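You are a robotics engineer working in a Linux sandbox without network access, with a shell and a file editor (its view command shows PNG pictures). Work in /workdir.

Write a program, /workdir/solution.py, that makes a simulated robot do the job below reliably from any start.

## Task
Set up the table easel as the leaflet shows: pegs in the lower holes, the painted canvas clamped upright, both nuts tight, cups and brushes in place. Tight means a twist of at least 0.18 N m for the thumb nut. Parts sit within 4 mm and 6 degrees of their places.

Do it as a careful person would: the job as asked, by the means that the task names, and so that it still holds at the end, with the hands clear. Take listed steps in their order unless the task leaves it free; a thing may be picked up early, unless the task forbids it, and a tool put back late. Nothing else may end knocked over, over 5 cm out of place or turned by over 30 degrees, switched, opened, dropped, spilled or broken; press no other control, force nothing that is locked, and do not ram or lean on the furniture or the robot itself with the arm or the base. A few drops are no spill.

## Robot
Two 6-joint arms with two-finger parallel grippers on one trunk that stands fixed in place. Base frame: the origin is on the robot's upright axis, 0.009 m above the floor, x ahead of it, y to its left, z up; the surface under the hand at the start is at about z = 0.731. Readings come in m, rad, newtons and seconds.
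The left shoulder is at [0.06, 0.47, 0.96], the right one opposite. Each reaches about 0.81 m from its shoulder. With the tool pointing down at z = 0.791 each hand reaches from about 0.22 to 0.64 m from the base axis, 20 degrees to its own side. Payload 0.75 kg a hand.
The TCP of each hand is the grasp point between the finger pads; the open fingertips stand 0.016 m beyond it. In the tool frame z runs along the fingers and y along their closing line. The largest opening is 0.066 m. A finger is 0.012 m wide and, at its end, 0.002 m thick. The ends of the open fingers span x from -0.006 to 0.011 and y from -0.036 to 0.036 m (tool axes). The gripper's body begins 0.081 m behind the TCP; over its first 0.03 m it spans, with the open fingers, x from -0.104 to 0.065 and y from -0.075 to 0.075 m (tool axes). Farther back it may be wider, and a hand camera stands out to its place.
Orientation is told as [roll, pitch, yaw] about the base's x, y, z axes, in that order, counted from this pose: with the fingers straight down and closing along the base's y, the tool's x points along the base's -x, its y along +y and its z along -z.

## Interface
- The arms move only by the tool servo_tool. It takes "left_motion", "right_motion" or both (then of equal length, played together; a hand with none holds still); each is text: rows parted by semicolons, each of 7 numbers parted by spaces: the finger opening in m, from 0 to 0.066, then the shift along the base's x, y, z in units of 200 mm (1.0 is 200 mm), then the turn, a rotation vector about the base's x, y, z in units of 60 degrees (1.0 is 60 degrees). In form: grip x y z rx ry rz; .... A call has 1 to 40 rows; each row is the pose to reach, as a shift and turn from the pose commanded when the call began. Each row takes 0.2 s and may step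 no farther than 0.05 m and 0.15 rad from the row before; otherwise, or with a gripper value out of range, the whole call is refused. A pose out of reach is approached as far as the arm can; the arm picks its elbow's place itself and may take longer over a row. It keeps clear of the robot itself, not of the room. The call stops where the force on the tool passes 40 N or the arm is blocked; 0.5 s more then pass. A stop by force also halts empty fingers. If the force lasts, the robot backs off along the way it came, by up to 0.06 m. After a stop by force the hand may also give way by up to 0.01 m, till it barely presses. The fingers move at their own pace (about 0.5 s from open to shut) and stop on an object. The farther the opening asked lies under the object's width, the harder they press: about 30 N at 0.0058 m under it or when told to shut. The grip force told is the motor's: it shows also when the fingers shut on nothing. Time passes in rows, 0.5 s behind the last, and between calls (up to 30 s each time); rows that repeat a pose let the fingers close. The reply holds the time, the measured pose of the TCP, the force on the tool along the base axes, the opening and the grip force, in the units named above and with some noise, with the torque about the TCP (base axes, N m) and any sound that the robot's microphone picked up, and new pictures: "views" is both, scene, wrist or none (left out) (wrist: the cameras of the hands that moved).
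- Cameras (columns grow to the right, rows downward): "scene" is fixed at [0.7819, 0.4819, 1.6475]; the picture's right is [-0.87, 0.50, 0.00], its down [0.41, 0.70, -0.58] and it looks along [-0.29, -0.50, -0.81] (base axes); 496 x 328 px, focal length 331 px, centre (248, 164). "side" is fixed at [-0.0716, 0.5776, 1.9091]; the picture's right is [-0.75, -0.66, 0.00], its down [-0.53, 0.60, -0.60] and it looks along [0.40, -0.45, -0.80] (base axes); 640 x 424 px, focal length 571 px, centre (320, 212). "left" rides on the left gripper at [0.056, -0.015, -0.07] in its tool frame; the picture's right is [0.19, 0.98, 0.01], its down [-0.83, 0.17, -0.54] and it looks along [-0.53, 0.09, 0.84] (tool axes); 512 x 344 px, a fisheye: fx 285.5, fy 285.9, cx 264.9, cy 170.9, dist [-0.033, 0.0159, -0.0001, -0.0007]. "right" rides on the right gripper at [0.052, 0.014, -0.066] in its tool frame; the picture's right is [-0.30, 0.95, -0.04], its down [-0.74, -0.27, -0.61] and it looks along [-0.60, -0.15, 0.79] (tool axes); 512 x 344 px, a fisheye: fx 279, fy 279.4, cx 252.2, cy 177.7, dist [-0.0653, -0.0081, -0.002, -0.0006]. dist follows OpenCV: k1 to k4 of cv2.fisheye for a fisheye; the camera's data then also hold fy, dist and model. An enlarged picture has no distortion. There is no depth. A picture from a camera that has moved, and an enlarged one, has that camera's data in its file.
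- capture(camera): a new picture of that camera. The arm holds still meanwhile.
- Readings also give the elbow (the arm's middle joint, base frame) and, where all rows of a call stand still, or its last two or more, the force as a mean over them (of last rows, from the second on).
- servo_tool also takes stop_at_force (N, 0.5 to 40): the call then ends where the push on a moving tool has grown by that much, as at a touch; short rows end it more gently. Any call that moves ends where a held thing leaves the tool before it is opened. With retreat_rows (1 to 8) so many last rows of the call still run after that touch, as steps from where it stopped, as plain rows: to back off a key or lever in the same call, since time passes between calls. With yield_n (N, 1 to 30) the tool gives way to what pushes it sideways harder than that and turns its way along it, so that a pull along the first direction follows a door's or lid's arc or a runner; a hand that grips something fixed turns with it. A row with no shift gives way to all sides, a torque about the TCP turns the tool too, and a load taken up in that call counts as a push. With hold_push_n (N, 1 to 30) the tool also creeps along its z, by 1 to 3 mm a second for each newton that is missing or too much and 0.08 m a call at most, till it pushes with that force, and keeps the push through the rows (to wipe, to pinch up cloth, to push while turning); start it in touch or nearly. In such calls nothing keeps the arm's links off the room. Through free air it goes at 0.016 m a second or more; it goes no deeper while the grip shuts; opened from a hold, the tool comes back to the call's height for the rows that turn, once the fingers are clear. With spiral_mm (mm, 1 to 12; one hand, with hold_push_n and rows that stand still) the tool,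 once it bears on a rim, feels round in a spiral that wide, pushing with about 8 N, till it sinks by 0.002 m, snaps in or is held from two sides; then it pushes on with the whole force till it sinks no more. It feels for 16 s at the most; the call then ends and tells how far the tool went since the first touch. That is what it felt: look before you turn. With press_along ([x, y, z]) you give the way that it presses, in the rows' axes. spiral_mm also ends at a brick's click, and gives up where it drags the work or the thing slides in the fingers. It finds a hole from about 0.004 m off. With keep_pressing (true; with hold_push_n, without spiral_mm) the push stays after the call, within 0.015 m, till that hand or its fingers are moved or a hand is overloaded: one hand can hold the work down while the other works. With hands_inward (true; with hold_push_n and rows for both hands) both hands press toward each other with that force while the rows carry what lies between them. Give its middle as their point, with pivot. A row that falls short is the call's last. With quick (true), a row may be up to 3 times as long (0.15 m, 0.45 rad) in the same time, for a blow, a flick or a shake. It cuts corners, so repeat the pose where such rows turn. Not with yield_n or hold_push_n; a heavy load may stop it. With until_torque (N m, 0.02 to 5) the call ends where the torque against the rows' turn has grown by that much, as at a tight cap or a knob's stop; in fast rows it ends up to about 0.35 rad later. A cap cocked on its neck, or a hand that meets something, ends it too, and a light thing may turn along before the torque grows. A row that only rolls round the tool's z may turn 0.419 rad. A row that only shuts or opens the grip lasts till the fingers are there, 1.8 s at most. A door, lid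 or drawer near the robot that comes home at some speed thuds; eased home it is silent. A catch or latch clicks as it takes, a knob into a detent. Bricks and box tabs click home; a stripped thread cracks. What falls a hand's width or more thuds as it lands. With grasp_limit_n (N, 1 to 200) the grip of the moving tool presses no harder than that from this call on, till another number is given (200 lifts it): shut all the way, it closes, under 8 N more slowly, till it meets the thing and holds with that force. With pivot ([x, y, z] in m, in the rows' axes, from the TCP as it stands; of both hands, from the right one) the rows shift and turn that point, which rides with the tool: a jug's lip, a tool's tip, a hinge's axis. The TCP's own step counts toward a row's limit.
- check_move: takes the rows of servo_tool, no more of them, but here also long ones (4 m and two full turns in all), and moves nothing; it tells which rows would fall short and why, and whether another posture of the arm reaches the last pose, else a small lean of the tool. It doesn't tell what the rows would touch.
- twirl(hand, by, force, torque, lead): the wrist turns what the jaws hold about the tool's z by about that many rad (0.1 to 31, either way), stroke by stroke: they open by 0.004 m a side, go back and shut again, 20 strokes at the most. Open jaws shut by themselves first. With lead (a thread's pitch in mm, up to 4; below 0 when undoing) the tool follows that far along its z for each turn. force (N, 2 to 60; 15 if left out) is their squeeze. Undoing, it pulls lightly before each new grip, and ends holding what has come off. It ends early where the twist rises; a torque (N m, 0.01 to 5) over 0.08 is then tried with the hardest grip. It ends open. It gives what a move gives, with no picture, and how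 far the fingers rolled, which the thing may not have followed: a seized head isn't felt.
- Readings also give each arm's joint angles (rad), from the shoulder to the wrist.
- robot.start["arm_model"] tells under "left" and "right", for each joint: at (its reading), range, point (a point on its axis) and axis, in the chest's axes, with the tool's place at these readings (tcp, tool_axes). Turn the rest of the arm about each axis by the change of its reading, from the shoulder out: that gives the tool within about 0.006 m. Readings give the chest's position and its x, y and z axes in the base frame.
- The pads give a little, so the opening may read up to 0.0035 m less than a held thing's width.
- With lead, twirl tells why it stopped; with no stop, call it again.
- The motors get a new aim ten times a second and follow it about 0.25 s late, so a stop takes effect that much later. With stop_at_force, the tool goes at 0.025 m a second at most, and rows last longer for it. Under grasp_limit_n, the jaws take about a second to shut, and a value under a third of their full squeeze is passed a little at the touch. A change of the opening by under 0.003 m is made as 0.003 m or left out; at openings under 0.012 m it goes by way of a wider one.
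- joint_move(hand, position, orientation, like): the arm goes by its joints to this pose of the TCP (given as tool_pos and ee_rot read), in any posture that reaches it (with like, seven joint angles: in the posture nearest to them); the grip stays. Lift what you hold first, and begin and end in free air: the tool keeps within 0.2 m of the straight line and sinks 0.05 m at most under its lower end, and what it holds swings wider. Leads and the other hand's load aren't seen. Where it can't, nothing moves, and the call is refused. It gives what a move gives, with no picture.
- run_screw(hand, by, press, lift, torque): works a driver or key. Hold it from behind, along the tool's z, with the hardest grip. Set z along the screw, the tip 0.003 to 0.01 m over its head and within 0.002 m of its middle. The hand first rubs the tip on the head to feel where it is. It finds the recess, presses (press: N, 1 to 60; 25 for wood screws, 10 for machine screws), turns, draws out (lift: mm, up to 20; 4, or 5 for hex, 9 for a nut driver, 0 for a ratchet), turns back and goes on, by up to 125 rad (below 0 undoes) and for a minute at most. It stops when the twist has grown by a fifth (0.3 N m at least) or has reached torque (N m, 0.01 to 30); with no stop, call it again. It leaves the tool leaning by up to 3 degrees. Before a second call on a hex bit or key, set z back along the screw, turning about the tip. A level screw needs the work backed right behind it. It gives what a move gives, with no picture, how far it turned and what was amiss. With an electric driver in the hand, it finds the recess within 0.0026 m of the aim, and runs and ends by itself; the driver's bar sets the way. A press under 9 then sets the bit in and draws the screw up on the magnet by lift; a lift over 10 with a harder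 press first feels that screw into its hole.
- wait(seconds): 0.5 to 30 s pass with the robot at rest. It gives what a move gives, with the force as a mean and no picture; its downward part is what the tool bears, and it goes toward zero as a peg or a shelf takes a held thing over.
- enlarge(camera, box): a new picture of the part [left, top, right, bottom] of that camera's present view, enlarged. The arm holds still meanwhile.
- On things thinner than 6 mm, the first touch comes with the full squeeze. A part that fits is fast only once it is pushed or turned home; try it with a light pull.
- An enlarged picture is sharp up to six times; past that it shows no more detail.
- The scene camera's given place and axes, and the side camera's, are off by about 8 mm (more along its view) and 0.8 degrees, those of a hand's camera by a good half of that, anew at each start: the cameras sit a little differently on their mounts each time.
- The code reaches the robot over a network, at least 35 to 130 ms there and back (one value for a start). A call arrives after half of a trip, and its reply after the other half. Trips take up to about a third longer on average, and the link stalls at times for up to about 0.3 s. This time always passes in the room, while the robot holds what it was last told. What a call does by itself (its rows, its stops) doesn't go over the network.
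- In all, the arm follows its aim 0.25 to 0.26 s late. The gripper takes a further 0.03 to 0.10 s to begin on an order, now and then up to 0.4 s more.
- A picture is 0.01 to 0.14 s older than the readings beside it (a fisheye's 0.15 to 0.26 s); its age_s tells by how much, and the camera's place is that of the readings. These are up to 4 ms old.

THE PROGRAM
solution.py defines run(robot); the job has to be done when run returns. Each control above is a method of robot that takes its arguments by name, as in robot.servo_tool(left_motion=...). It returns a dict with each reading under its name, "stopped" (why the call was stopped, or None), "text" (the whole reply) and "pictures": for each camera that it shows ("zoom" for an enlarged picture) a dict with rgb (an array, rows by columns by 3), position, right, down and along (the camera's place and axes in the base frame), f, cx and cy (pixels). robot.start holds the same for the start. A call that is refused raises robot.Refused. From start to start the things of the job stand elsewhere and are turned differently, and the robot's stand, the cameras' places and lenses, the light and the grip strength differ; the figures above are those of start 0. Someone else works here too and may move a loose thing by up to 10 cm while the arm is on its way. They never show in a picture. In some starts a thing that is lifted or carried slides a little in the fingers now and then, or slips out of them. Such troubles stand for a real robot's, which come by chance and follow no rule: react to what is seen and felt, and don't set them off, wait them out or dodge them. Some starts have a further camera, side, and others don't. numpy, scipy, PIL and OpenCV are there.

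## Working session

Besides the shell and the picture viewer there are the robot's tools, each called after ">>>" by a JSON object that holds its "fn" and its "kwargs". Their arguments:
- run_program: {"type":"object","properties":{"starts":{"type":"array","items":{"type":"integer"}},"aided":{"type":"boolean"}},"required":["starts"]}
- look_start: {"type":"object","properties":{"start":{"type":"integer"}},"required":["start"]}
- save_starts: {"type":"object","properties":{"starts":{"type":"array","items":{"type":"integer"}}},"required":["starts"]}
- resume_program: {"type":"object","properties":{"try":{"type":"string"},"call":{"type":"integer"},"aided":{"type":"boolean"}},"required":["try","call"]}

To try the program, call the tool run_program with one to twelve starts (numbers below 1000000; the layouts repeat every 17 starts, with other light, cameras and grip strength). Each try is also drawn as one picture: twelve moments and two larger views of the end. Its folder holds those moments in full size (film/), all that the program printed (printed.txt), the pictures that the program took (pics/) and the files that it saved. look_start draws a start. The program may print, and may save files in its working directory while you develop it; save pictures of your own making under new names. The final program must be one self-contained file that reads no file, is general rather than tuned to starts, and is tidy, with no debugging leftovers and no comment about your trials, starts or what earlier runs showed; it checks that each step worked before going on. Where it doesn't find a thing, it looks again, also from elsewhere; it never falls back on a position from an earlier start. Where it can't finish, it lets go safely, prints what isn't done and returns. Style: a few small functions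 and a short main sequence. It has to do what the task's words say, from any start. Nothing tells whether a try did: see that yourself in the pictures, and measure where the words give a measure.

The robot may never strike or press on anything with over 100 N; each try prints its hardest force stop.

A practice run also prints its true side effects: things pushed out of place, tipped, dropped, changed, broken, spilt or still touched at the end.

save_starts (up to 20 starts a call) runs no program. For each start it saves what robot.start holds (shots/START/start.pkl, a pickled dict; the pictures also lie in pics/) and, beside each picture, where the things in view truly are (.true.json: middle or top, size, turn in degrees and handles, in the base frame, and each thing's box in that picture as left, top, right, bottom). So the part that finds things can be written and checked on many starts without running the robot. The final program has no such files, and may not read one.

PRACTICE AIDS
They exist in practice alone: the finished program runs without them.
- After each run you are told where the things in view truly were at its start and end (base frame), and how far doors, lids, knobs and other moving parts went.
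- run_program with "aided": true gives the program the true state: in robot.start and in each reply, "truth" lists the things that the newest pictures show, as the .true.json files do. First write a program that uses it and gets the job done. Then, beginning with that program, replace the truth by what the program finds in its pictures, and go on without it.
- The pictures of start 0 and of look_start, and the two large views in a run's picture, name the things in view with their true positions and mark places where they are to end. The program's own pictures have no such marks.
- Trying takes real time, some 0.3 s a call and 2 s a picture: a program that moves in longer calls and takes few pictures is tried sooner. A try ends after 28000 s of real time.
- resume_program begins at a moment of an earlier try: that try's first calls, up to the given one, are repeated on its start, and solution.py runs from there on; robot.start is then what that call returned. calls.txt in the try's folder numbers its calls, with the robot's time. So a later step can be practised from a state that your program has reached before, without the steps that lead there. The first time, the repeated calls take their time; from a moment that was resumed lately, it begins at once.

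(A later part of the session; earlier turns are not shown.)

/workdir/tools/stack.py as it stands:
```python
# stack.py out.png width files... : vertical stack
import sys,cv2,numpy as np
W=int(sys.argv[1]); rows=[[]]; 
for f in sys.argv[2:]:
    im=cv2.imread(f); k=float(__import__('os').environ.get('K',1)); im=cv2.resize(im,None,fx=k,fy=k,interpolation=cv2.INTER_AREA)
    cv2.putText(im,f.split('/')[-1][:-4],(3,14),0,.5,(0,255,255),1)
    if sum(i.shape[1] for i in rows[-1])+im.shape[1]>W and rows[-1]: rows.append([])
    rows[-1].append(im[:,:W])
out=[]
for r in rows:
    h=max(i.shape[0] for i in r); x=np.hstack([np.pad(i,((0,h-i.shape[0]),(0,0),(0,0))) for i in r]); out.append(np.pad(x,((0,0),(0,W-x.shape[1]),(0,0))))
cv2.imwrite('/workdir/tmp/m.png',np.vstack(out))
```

```bash
cd /workdir; awk '/STEP 11 cup/,0' runs/052_start15/log.txt | grep -v "find_base\|register\|sink\|File\|return\|~~\|\^^" | cut -c1-170 | head -42; awk '/DROPPED ledge/,/Traceback/' runs/052_start2/log.txt | cut -c1-170 | head -12
```

```text
STEP 11 cup [1358 t2536 cpu644]
    52 locate cup moved [ 0.3  0.1  1.2 -0.6 -0.3  1.4] sup 0.9 144 0.94
  plan [1364 t2548 cpu646] cup 6.18 right pad [ 0.  0. 24.] z [ 0.  0. -1.] y [0. 1. 0.] ('stand', [0.09, -0.056, 0.02])
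    52 take cup moved [-0.1  0.6  0.6 -0.  -0.   0. ] sup 0.87 66 0.95
  plan [1373 t2561 cpu647] cup 5.43 right pad [ 0.  0. 24.] z [ 0.  0. -1.] y [0. 1. 0.] ('stand', [0.09, -0.056, 0.02])
CALL 1375 servo_tool ['heard: thud']
DROPPED cup [ 0.57 -0.25  0.16] [1376 t2569 cpu648]
  TROUBLE [1376 t2569 cpu648] ('the right arm did not get through',) ['run', 'install', 'put_in', 'fetch', 'set_down', 'go']
STATE l7 call 1376 time 2569.2
  TRUTH 7 [([0.367, 0.086, 0.778], -159.0, 0, [0.008, 0.046]), ([0.607, -0.248, 0.768], 97.0, 90, [-0.005, 0.039])]
STATE d7 call 1399 time 2603.1
  likeliest cup (True,) 0.8 [ 626. -253.  766.] -85 tilt 90
    52 locate cup moved [-0.1  0.2 -0.1  0.1  0.7  0.1] sup 0.87 113 0.87
  plan [1405 t2639 cpu681] cup 12.24 right pad [-3.  0. 27.] z [-0.99  0.   -0.1 ] y [-0. -1. -0.] 61
    52 locate cup moved [ 0.1 -0.3  0.5  0.6 -0.9 -0.9] sup 0.86 120 0.86
    52 take cup moved [-0.4  0.4 -0.4 -0.  -0.   0. ] sup 0.73 35 0.79
    52 locate cup moved [-2.6 -2.1  1.5  3.6  1.5  1. ] sup 0.8 136 0.77
  plan [1434 t2688 cpu684] cup 3.59 right pad [ 2.  0. 25.] z [ 0.74  0.   -0.67] y [0. 1. 0.] ('stand', [0.0, -0.056, 0.02])
    53 take cup moved [ 1.  -1.5  0.9 -0.  -0.  -0. ] sup 0.63 64 0.69
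  plan [1444 t2703 cpu685] cup 3.07 right pad [ 2.  0. 25.] z [ 0.74  0.   -0.67] y [0. 1. 0.] ('stand', [0.0, -0.056, 0.02])
    53 locate cup moved [  1.7  -1.4  -2.9  -7.3   2.4 -20.9] sup 0.76 140 0.81
  plan [1459 t2729 cpu689] cup 0.84 left pad [-2.  0. 25.] z [-0.59  0.   -0.81] y [0. 1. 0.] seat
    54 take cup moved [-0.7 -1.7 -0.5  0.  -0.  -0. ] sup 0.65 33 0.78
  plan [1472 t2751 cpu690] cup 0.36 left pad [-2.  0. 25.] z [-0.59  0.   -0.81] y [0. 1. 0.] seat
    55 update_hold cup moved [-0.6 -2.   3.3 -9.9  1.  -0. ] sup 0.57 116 0.55
    56 line_up cup moved [ 0.7  0.5  0.3  0.   0.  -0. ] sup 0.58 116 0.57
  TROUBLE [1527 t2856 cpu730] ('the cup sticks',) ['<module>', 'run', 'install', 'put_in', 'set_down', 'run']
  plan [1527 t2856 cpu730] cup 0.62 left pad [-4.  0. 21.] z [-0.44  0.   -0.9 ] y [-0.  1.  0.] seat
    57 update_hold cup moved [-0.9  2.   0.8  1.9 -0.1 -0.1] sup 0.6 137 0.59
    58 line_up cup moved [ 0.1  0.1 -0.4  0.   0.  -0. ] sup 0.55 129 0.57
  TROUBLE [1587 t2928 cpu734] ('the cup sticks',) ['<module>', 'run', 'install', 'put_in', 'set_down', 'run']
  plan [1587 t2928 cpu734] cup 0.66 left pad [-5. -1. 20.] z [-0.47  0.   -0.88] y [-0.  1.  0.] seat
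    59 update_hold cup moved [ 0.7  7.4  4.  20.2 -2.2 -0.4] sup 0.68 118 0.71
    60 line_up cup moved [0.7 0.3 0.2 0.  0.  0. ] sup 0.64 119 0.67
    61 misplacement cup moved [ -0.7   0.5 -12.5   0.7  -0.1   0.4] sup 0.72 90 0.78
  MISPLACED cup [ -0.7  -0.5 -12.5] tilt 0.7
    62 misplacement cup moved [  1.  -12.4  -0.5   0.2  -0.6  -1.6] sup 0.65 119 0.69
    63 misplacement cup moved [ -0.1 -13.4  -0.1  -0.    1.6   5.8] sup 0.64 108 0.7
  MISPLACED cup [13.1 -3.1 -0.1] tilt 1.5
  TROUBLE [1697 t3063 cpu746] ('the cup does not sit right',) ['_run_code', '<module>', 'run', 'install', 'put_in', 'confirm']
    63 locate cup moved [-11.   -5.9   4.9  -6.1  15.8 -12.6] sup 0.71 130 0.72
  plan [1704 t3077 cpu748] cup 1.24 left pad [ 1.  0. 24.] z [ 0.41  0.   -0.91] y [-0. -1. -0.] seat
DROPPED ledge [0.46 0.24 0.22] [830 t1590 cpu529]
  TROUBLE [830 t1590 cpu529] ('the left arm did not get through',) ['<module>', 'run', 'install', 'put_in', 'fetch', 'go']
STATE l7 call 830 time 1590.4
  TRUTH 7 [([0.496, 0.226, 0.758], -4.0, 147, [-0.0, 0.044])]
STATE d7 call 851 time 1618.7
  likeliest ledge (True,) 0.84 [496. 231. 766.] 176 tilt 147
    31 locate ledge moved [-0.2  0.1  0.1  0.   0.1 -0. ] sup 0.76 270 0.73
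  plan [857 t1655 cpu615] ledge 6.53 left pad [-30.   0.  12.] z [0. 0. 1.] y [0. 1. 0.] 741
    31 take ledge moved [ 0.4 -0.6  0.4 -0.  -0.   0. ] sup 0.8 88 0.75
  plan [867 t1682 cpu621] ledge 3.33 left pad [-30.   0.  12.] z [0. 0. 1.] y [0. 1. 0.] 620
    32 update_hold ledge moved [-0.1  1.1 -1.  -0.5 -0.   0.1] sup 0.45 406 0.44
  TROUBLE [877 t1705 cpu625] ('the ledge is not where it should be',) ['run', 'install', 'put_in', 'fetch', 'update_hold', 'update']
```

```bash
cd /workdir; cat src/b_parts.py; sed -n '/^class Shape/,/^class View/p' src/a_geometry.py; cat tmp/d2.py
```

```text
# ---------------------------------------------------------------- the kit (mm)
# A part's frame: x along the easel toward its brush end, y toward its back, z up from the part's foot.

FEET, PLATE, SOCKET_FLOOR, SOCKET_HEIGHT = 1.3, 20.2, 2.6, 38
SOCKETS = [pose(np.array([x, -5.6, PLATE]) * MM, turn(-X * 10 * DEG)) for x in (-60, 60)]
CUP_PLACES = [(-122, -35), (-122, 35)]
BRUSH_PLACES = {"yellow brush": (126, -46), "green brush": (126, 0), "blue brush": (126, 46)}
CUP_DEPTH, BRUSH_DEPTH = 13, 14
PEG_HOLES, SHOULDER, STUD_TIP = (59, 99), 212.2, 235


def base_shape():
    shape = Shape().block((-148, -75, 0), (148, 75, PLATE), gap=5)
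    socket = Shape().prism([(-16.8, -3), (16.8, 3), (16.8, SOCKET_HEIGHT), (-16.8, SOCKET_HEIGHT)], -18.85, 18.85, 3)
    socket.solid((-18.85, -16.8, 0), (18.85, 16.8, SOCKET_HEIGHT)).slot(0, 0, SOCKET_HEIGHT, 18.2, 14.1)
    for place in SOCKETS:
        shape.join(socket, place)
    for place in CUP_PLACES:
        shape.ring((*place, PLATE), 17.0, dark=True, count=40)
    for place in BRUSH_PLACES.values():
        shape.ring((*place, PLATE), 5.9, dark=True)
    return shape


def upright_shape():
    shape = Shape().block((-8.9, -6.9, 2), (8.9, 6.9, 204.5), 3).rod(SHOULDER, STUD_TIP, 3, gap=1.5)
    shape.solid((-6.6, -4.5, 204.5), (6.6, 4.5, SHOULDER))
    shape.slot(0, 0, SHOULDER, 13.2, 9, dark=False).ring((0, 0, STUD_TIP), 2, wall=True, count=10)
    for height in PEG_HOLES:
        for side in (1, -1):
            shape.ring((0, 6.9 * side, height), 2.9, Y * side, dark=True)
    return shape


def rail_shape(section, solids, holes_at, top):
    shape = Shape().prism(section, -87.8, 87.8, 3)
    for y0, y1, z0, z1 in solids:
        shape.solid((-87.8, y0, z0), (87.8, y1, z1))
    return shape.slot(-60, holes_at, top, 19.6, 15.6).slot(60, holes_at, top, 19.6, 15.6)


def head_rail_shape():
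    shape = Shape().block((-77.9, -10.9, 0), (77.9, 10.9, 11.9), 3)
    return shape.ring((-60, 0, 11.9), 4.45, dark=True).ring((60, 0, 11.9), 4.45, dark=True)


def peg_shape():
    shape = Shape().rod(0, 16, 3, gap=1).rod(16, 34, 7, gap=1).coloured((0.55, 0.02), 3, 21, 28)
    return shape.ring((0, 0, 0), 2.5, -Z, True, count=10).ring((0, 0, 16), 7, -Z, True).ring((0, 0, 34), 5.5, Z, True)


def nut_shape():
    corners = [(13.5 * np.cos(angle), 13.5 * np.sin(angle)) for angle in np.arange(12) * 30 * DEG]
    shape = Shape().join(Shape().prism(corners, 4, 15, 4), pose(axes=turn(-Y * 90 * DEG)))
    shape.coloured((0.08, 0.45), 8, 14)
    return shape.ring((0, 0, 15), 3.3, dark=True).solid((-13.3, -13.3, 0), (13.3, 13.3, 15), (0.7, 0.7, 1))


def cup_shape():
    shape = Shape().rod(0, 38, 16.8).ring((0, 0, 0.7), 16.3, -Z, True, count=40)
    shape.ring((0, 0, 1.3), 15.7, count=40).blunt = 0.8 * MM
    shape.cores = [(flat_pose(0, 0, 19 * MM, angle) @ pose(X * 15.9 * MM), np.array([0.5, 4.5, 19]) * MM)
                   for angle in np.arange(12) * 30 * DEG]
    return shape.ring((0, 0, 38), 17.4, Z, True, count=40).coloured((-0.15, -0.23), 9, 35)


def brush_shape(height, radius, tint):
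    shape = Shape().rod(0, height - 36, 6).rod(height - 29, height - 13, radius).ring((0, 0, 0.5), 5.5, -Z, True)
    shape.ring((0, 0, height - 36), 6, -Z, True).ring((0, 0, height), radius + 0.6, Z, True)
    shape.coloured(tint, 1, *range(21, height - 36, 14))
    return shape.solid((-radius, -radius, height - 36), (radius, radius, height), (0.7, 0.7, 1))


def holders_shape():
    """The square holders that are fixed on the project mat: x away from the robot, z up from its face."""
    shape = Shape()
    for x, ys, half in ((125, (100, -40), (15, 17)), (35, (-210, -275, -340), (14, 14)), (-135, (-200, -255), (11, 11))):
        for y in ys:
            shape.block((*np.subtract((x, y), half), 0), (*np.add((x, y), half), 12), 6)
    return shape


BASE, HOLDERS = base_shape(), holders_shape()
MAT = holders_shape().block((-170, -400, -6), (170, 400, 0), 8).block((121, -358, 0), (149, -192, 12), 10)
SHAPES = {
    "upright": upright_shape(),
    "cross rail": rail_shape([(-14, 0), (14, 0), (14, 13.9), (-14, 13.9)], [(-14, 14, 0, 13.9)], 0, 13.9),
    "ledge": rail_shape([(-24, 0), (24, 0), (24, 13.9), (-14, 13.9), (-14, 20.8), (-24, 20.8)],
                        [(-24, 24, 0, 13.9), (-24, -14, 0, 20.8)], 10, 13.9),
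    "clamp": rail_shape([(-22.4, 0), (-16.4, 0), (-16.4, 6), (16.5, 6), (16.5, 0), (22.4, 0), (22.4, 19.9), (-22.4, 19.9)],
                        [(-22.4, 22.4, 6, 19.9), (-22.4, -16.4, 0, 8), (16.5, 22.4, 0, 8)], 6.5, 19.9),
    "head rail": head_rail_shape(),
    "peg": peg_shape(),
    "canvas": Shape().block((-74.8, -6, 0), (74.8, 6, 100), 3).coloured((-0.12, -0.17), (60, 0), 98),
    "nut": nut_shape(),
    "cup": cup_shape(),
    "yellow brush": brush_shape(101, 5, (0.14, 0.55)),
    "green brush": brush_shape(111, 6.5, (-0.5, 0.25)),
    "blue brush": brush_shape(121, 8, (-0.36, -0.52)),
}
class Shape:
    """A part as a camera sees it (points on its edges) and as boxes that fill it. Built in mm."""

    def __init__(self):
        self.rows = np.zeros((0, 17))   # point, tangent, two face normals, radius, dark side, weight
        self.boxes = []                 # middle and half sizes of boxes that hold it
        self.cores = []                 # the same of boxes that it fills
        self.spots = np.zeros((0, 3))   # where it has a telling colour
        self.blunt = 0.4 * MM           # how far its edges may seem to lie from these
        self.tint = None                # how that colour departs from the mat's

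    @property
    def middle(self):
        return (self.rows[:, :3].min(0) + self.rows[:, :3].max(0)) / 2

    def edge(self, a, b, face, other=None, dark=(0, 0, 0), radius=0.0, gap=3.0):
        a, b = np.array(a, float), np.array(b, float)
        count = max(1, int(round(norm(b - a) / gap)))
        points = a + (b - a) * ((np.arange(count) + 0.5) / count)[:, None]
        rest = np.r_[unit(b - a), face, face if other is None else other, radius * MM, dark, 6 / (count + 5)]
        self.rows = np.vstack([self.rows, np.c_[points * MM, np.tile(rest, (count, 1))]])
        return self

    def solid(self, low, high, filled=1):
        low, high = np.array([low, high], float) * MM
        self.boxes.append((pose((low + high) / 2), (high - low) / 2))
        self.cores.append((pose((low + high) / 2), (high - low) / 2 * filled))
        return self

    def join(self, other, at):
        rows = other.rows.copy()
        rows[:, :3] = carry(at, rows[:, :3])
        for column in (3, 6, 9, 13):
            rows[:, column:column + 3] = rows[:, column:column + 3] @ at[:3, :3].T
        self.rows = np.vstack([self.rows, rows])
        self.boxes += [(at @ middle, half) for middle, half in other.boxes]
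        self.cores += [(at @ middle, half) for middle, half in other.cores]
        self.spots, self.tint = carry(at, other.spots), other.tint
        return self

    def coloured(self, tint, radii, *heights):
        angles = np.arange(6) * 60 * DEG
        self.spots = np.array([(*np.multiply(radii, (np.cos(a), np.sin(a))), z) for a in angles for z in heights]) * MM
        self.tint = tint
        return self

    def prism(self, section, x0, x1, gap=4.0):
        """Edges of a bar along x whose section runs counter-clockwise in (y, z)."""
        corners = np.c_[np.zeros(len(section)), section]
        ahead = np.roll(corners, -1, 0)
        faces = np.cross(unit(ahead - corners), X)
        for a, b, face, before in zip(corners, ahead, faces, np.roll(faces, 1, 0)):
            self.edge(a + X * x0, a + X * x1, face, before, gap=gap * 1.5)
            self.edge(a + X * x0, b + X * x0, face, -X, gap=gap / 2)
            self.edge(a + X * x1, b + X * x1, face, X, gap=gap / 2)
        return self

    def block(self, low, high, gap=4.0):
        (x0, y0, z0), (x1, y1, z1) = low, high
        return self.prism([(y0, z0), (y1, z0), (y1, z1), (y0, z1)], x0, x1, gap).solid(low, high)

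    def slot(self, x, y, z, length, width, dark=True):
        """A rectangle in a level face: the rim of a hole, unless it isn't dark inside."""
        corners = np.array([(-1, -1, 0), (1, -1, 0), (1, 1, 0), (-1, 1, 0)]) * (length / 2, width / 2, 0)
        for a, b in zip(corners, np.roll(corners, -1, 0)):
            self.edge(a + (x, y, z), b + (x, y, z), Z, dark=-unit(a + b) * dark, gap=1.5)
        return self

    def ring(self, centre, radius, face=Z, wall=False, dark=False, count=20):
        """A circle in a face: the rim of a hole, or with wall that of a cylinder's end."""
        u = unit(np.cross(face, (0.3, 0.5, 0.8)))
        v = np.cross(face, u)
        for angle in np.arange(count) * 2 * np.pi / count:
            out = u * np.cos(angle) + v * np.sin(angle)
            point, tangent = np.array(centre) + out * radius, np.cross(face, out) * 0.1
            self.edge(point - tangent, point + tangent, face, out if wall else face, -out * dark)
        return self

    def rod(self, z0, z1, radius, gap=2.0):
        """A cylinder along z, with both its flanks."""
        for side in (radius, -radius):
            self.edge((0, 0, z0 + 1.5), (0, 0, z1 - 1.5), Z, radius=side, gap=gap)
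        return self.solid((-radius, -radius, z0), (radius, radius, z1), (0.7, 0.7, 1))

    def outline(self, eye):
        """Edge points that face an eye (in the part's frame): point, tangent, dark side, weight."""
        point, tangent, face, other, radius, dark, weight = np.split(self.rows, [3, 6, 9, 12, 13, 16], 1)
        sight = unit(eye - point)
        point = point + radius * unit(np.cross(tangent, sight))
        less, more = np.sort([(face * sight).sum(1), (other * sight).sum(1)], 0)
        keep = ((less > 0.15) | (less * more < 0) | (radius[:, 0] != 0)) & (norm(np.cross(tangent, sight)) > 0.2)
        return point[keep], tangent[keep], dark[keep], weight[keep, 0]

    def hides(self, eye, points, grow=-0.3 * MM):
        """Which points (in the part's frame) lie behind the part, seen from the eye."""
        hidden = np.zeros(len(points), bool)
        for middle, half in self.cores:
            start = carry(inverse(middle), eye)
            sight = (points - eye) @ middle[:3, :3] + 1e-12
            a, b = (-half - grow - start) / sight, (half + grow - start) / sight
            enter, leave = np.minimum(a, b).max(1), np.maximum(a, b).min(1)
            hidden |= (enter < leave) & (enter < 1) & (leave > 0)
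        return hidden


# ---------------------------------------------------------------- pictures

class View:
exec(open('/workdir/tools/lib.py').read())
def log(*a): print(*a, flush=True)
exec(open('/workdir/tools/dev_setup.py').read())
def dcase(f):
    C=pickle.load(open(f,'rb')); b=Bench(fake(0)); load_state(b, pickle.load(open(f.replace('drop','state_d'),'rb'))); V=[]
    for d in C['views']:
        v=unpack(d); v.free,v.cast,v.doubt=d['free'],d['cast'],d['doubt']; V.append(v)
    return b,V,C
if __name__=='__main__':
  for f in sys.argv[1:]:
    b,V,C=dcase(f); t=time.time(); g=Grid(V, C['middle'][:2]-C['span'], C['middle'][:2]+C['span'], 2*MM)
    s,th=likeliest(b,g,C['name'],True); m=carry(th.pose,th.shape.middle); T=min(C['truth'],key=lambda t:norm(t['centre']-m))
    print(f[5:],C['name'],round(s,2),(m-T['centre'])/MM,round(np.arccos(th.pose[2,2])/DEG),T['tilt'],round(time.time()-t),flush=True)
```

```bash
cd /workdir; ls runs/052_start2/ | grep "^v03[0-9]"; K=0.8 python tools/stack.py 1420 runs/052_start2/v032*
```

```text
v030_line_up_peg.jpg
v031_misplacement_peg.jpg
v032_update_hold_ledge.jpg
v033_update_hold_ledge.jpg
v034_update_hold_ledge.jpg
v035_update_hold_ledge.jpg
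v036_update_hold_cup.jpg
v037_line_up_cup.jpg
v038_misplacement_cup.jpg
v039_misplacement_cup.jpg
```

View /workdir/tmp/m.png

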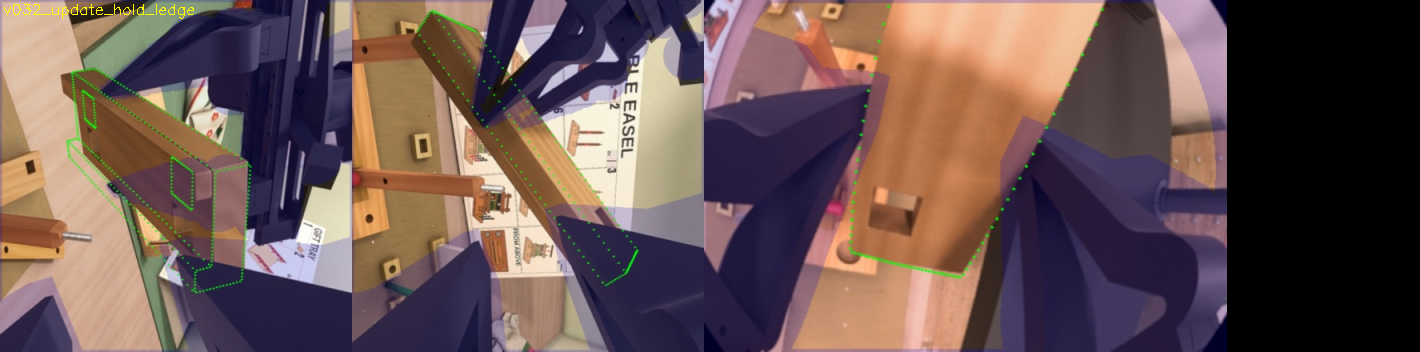

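```bash
cd /workdir; ls runs/052_start15/ | grep "nut"; awk '/DROPPED nut/,/STEP 11/' runs/052_start15/log.txt | grep "DROPPED\|TRUTH\|likeliest\|locate\|TROUBLE\|plan" | cut -c1-150 | head -40;  K=0.9 python tools/stack.py 1420 runs/052_start15/v045*
```

```text
v045_update_hold_nut.jpg
v046_found_at_seat_nut.jpg
v047_update_hold_nut.jpg
v048_line_up_nut.jpg
v049_misplacement_nut.jpg
DROPPED nut [ 0.57 -0.21  0.12] [1056 t1942 cpu454]
  TROUBLE [1056 t1942 cpu454] ('the right arm did not get through',) ['run', 'install', 'put_in', 'fetch', 'set_down', 'go']
  TRUTH 4 [([0.35, -0.435, 0.754], 18.0, 7, [-0.007, 0.012])]
  likeliest nut (True,) 0.84 [ 584. -178.  766.] 2 tilt 177
    44 locate nut moved [-0.2  0.2 -0.4 -0.8 -2.2 -1.2] sup 0.82 90 0.87
  plan [1084 t2015 cpu514] nut 6.21 right pad [0. 0. 8.] z [ 0.   -0.31  0.95] y [1. 0. 0.] 69
  plan [1094 t2041 cpu522] nut 4.02 right pad [0. 0. 8.] z [ 0.   -0.31  0.95] y [1. 0. 0.] 69
    45 locate nut moved [ 0.3  1.   0.4 -0.1 -0.6 -5.8] sup 0.79 89 0.83
  plan [1124 t2101 cpu533] nut 8.76 right pad [0. 0. 8.] z [ 0. -0.  1.] y [-1. -0. -0.] 50
  plan [1134 t2127 cpu540] nut 6.89 right pad [0. 0. 8.] z [ 0. -0.  1.] y [-1. -0. -0.] 50
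DROPPED nut [ 0.46 -0.13  0.34] [1137 t2139 cpu540]
  TROUBLE [1137 t2139 cpu540] ('the right arm did not get through',) ['<module>', 'run', 'install', 'put_in', 'fetch', 'go']
  TRUTH 5 [([0.35, -0.435, 0.754], 18.0, 7, [-0.007, 0.012])]
  likeliest nut (True,) 0.59 [494. -39. 791.] 6 tilt 177
    46 locate nut moved [-0.1  0.6 -0.2 -0.1 -0.  -0.4] sup 0.85 109 0.88
  plan [1180 t2237 cpu589] nut inf left pad [ 0.  0. 10.] z [0. 0. 1.] y [0. 1. 0.] 542
  TROUBLE [1180 t2237 cpu590] ('no hand can get the nut to its place',) ['<module>', 'run', 'install', 'put_in', 'fetch', 'make_room']
    46 locate nut moved [ 0.4 -0.2 -0.6 -0.4 -0.   0.5] sup 0.89 166 0.92
  plan [1186 t2257 cpu591] nut 0.75 right pad [ 0.  0. 10.] z [-0.59  0.   -0.81] y [0. 1. 0.] seat
  plan [1195 t2268 cpu591] nut 0.23 right pad [ 0.  0. 10.] z [-0.59  0.   -0.81] y [0. 1. 0.] seat
    49 locate cup moved [ 0.3  0.  -0.2  0.5  0.3 -2.1] sup 0.91 152 0.97
  plan [1246 t2342 cpu595] cup 0.91 right pad [ 2.  0. 25.] z [ 0.74  0.   -0.67] y [-0. -1. -0.] seat
  plan [1259 t2357 cpu595] cup 0.49 right pad [ 2.  0. 25.] z [ 0.74  0.   -0.67] y [-0. -1. -0.] seat
DROPPED cup [ 0.36 -0.08  0.18] [1266 t2372 cpu596]
  TROUBLE [1266 t2372 cpu596] ('the right arm did not get through',) ['run', 'install', 'put_in', 'set_down', 'line_up', 'go']
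  TRUTH 6 [([0.295, -0.267, 0.762], -38.0, 90, [-0.011, 0.033]), ([0.591, -0.321, 0.77], 102.0, 0, [0.0, 0.038])]
  likeliest cup (True,) 0.78 [ 305. -257.  760.] -39 tilt 88
    49 locate cup moved [ 0.9  0.4 -0.5 -0.5  1.1 -0.6] sup 0.89 131 0.92
  plan [1294 t2443 cpu640] cup 1.4 right pad [ 2.  0. 25.] z [ 0.74  0.   -0.67] y [-0. -1. -0.] seat
  plan [1310 t2465 cpu641] cup 0.49 right pad [ 2.  0. 25.] z [ 0.74  0.   -0.67] y [-0. -1. -0.] seat
```

View /workdir/tmp/m.png

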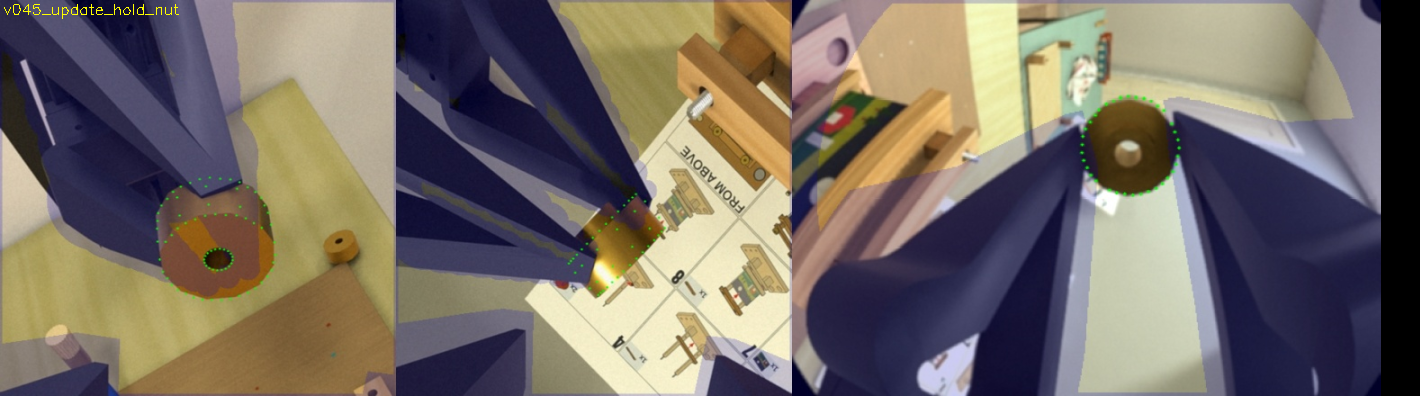

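```bash
cd /workdir; grep -B4 -A4 "the peg is not where it should be" runs/04[345]_*/log.txt runs/052*/log.txt | grep "take peg\|locate peg" | cut -c1-150; K=0.7 python tools/stack.py 1420 $(ls runs/052_start2/v*take_peg* runs/04[345]_*/v*take_peg* | head -10)
```

```text
runs/045_start5/log.txt-    10 locate peg moved [ 0.6 -0.4  0.2 -0.1 -0.  -1.9] sup 0.92 134 0.95
runs/045_start5/log.txt-    11 take peg moved [0. 0. 0. 0. 0. 0.] sup 0.0 0 0.0
runs/045_start5/log.txt-    11 locate peg moved [ 0.7  0.6 -1.4  0.3 -0.2 -0.1] sup 0.89 138 0.91
runs/045_start5/log.txt-    11 take peg moved [ 0.1 -0.1 -0.1 -0.   0.  -0. ] sup 0.86 75 0.92
runs/045_start5/log.txt-    16 locate peg moved [ 0.1  1.1 -1.  -0.  -0.   0.3] sup 0.85 101 0.85
runs/045_start5/log.txt-    17 take peg moved [-0.1 -0.1  0.   0.  -0.  -0. ] sup 0.1 17 0.09
runs/045_start5/log.txt-    17 locate peg moved [ 0.1 -0.9  0.8 -0.   0.   0.2] sup 0.94 143 0.97
runs/045_start5/log.txt-    18 take peg moved [ 0.  0.  0. -0. -0. -0.] sup 0.0 0 0.0
runs/045_start5/log.txt-    18 locate peg moved [-0.4 -0.2 -0.1  0.1  0.1  0. ] sup 0.88 67 0.95
runs/045_start5/log.txt-    19 take peg moved [0. 0. 0. 0. 0. 0.] sup 0.0 0 0.0
runs/045_start5/log.txt-    19 locate peg moved [ 0.1 -0.2  0.4  0.   0.1 -2.1] sup 0.93 149 0.94
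runs/045_start5/log.txt-    19 take peg moved [ 0.   0.2 -0.4 -0.  -0.  -0. ] sup 0.68 17 0.76
runs/045_start9/log.txt-    16 locate peg moved [-0.3  0.   0.7  0.   0.2 -0.9] sup 0.93 153 0.97
runs/045_start9/log.txt-    17 take peg moved [-0.5  0.2  0.4 -0.  -0.   0. ] sup 0.41 19 0.52
runs/045_start9/log.txt-    17 locate peg moved [-0.2  0.1 -0.3  0.   0.1 -0.9] sup 0.93 130 0.95
runs/045_start9/log.txt-    17 take peg moved [ 0.   0.3 -0.1  0.   0.  -0. ] sup 0.7 19 0.9
runs/052_start2/log.txt-    27 locate peg moved [ 2.2  2.3  0.3 -0.2 -0.  -0.3] sup 0.92 91 0.97
runs/052_start2/log.txt-    28 take peg moved [ 0.6  0.3  0.3 -0.   0.  -0. ] sup 0.44 20 0.56
runs/052_start2/log.txt-    28 locate peg moved [-0.1 -0.4  0.1  0.  -0.1  0.1] sup 0.93 112 0.97
runs/052_start2/log.txt-    28 take peg moved [ 0.1  0.4 -0.2  0.   0.   0. ] sup 0.83 46 0.93
```

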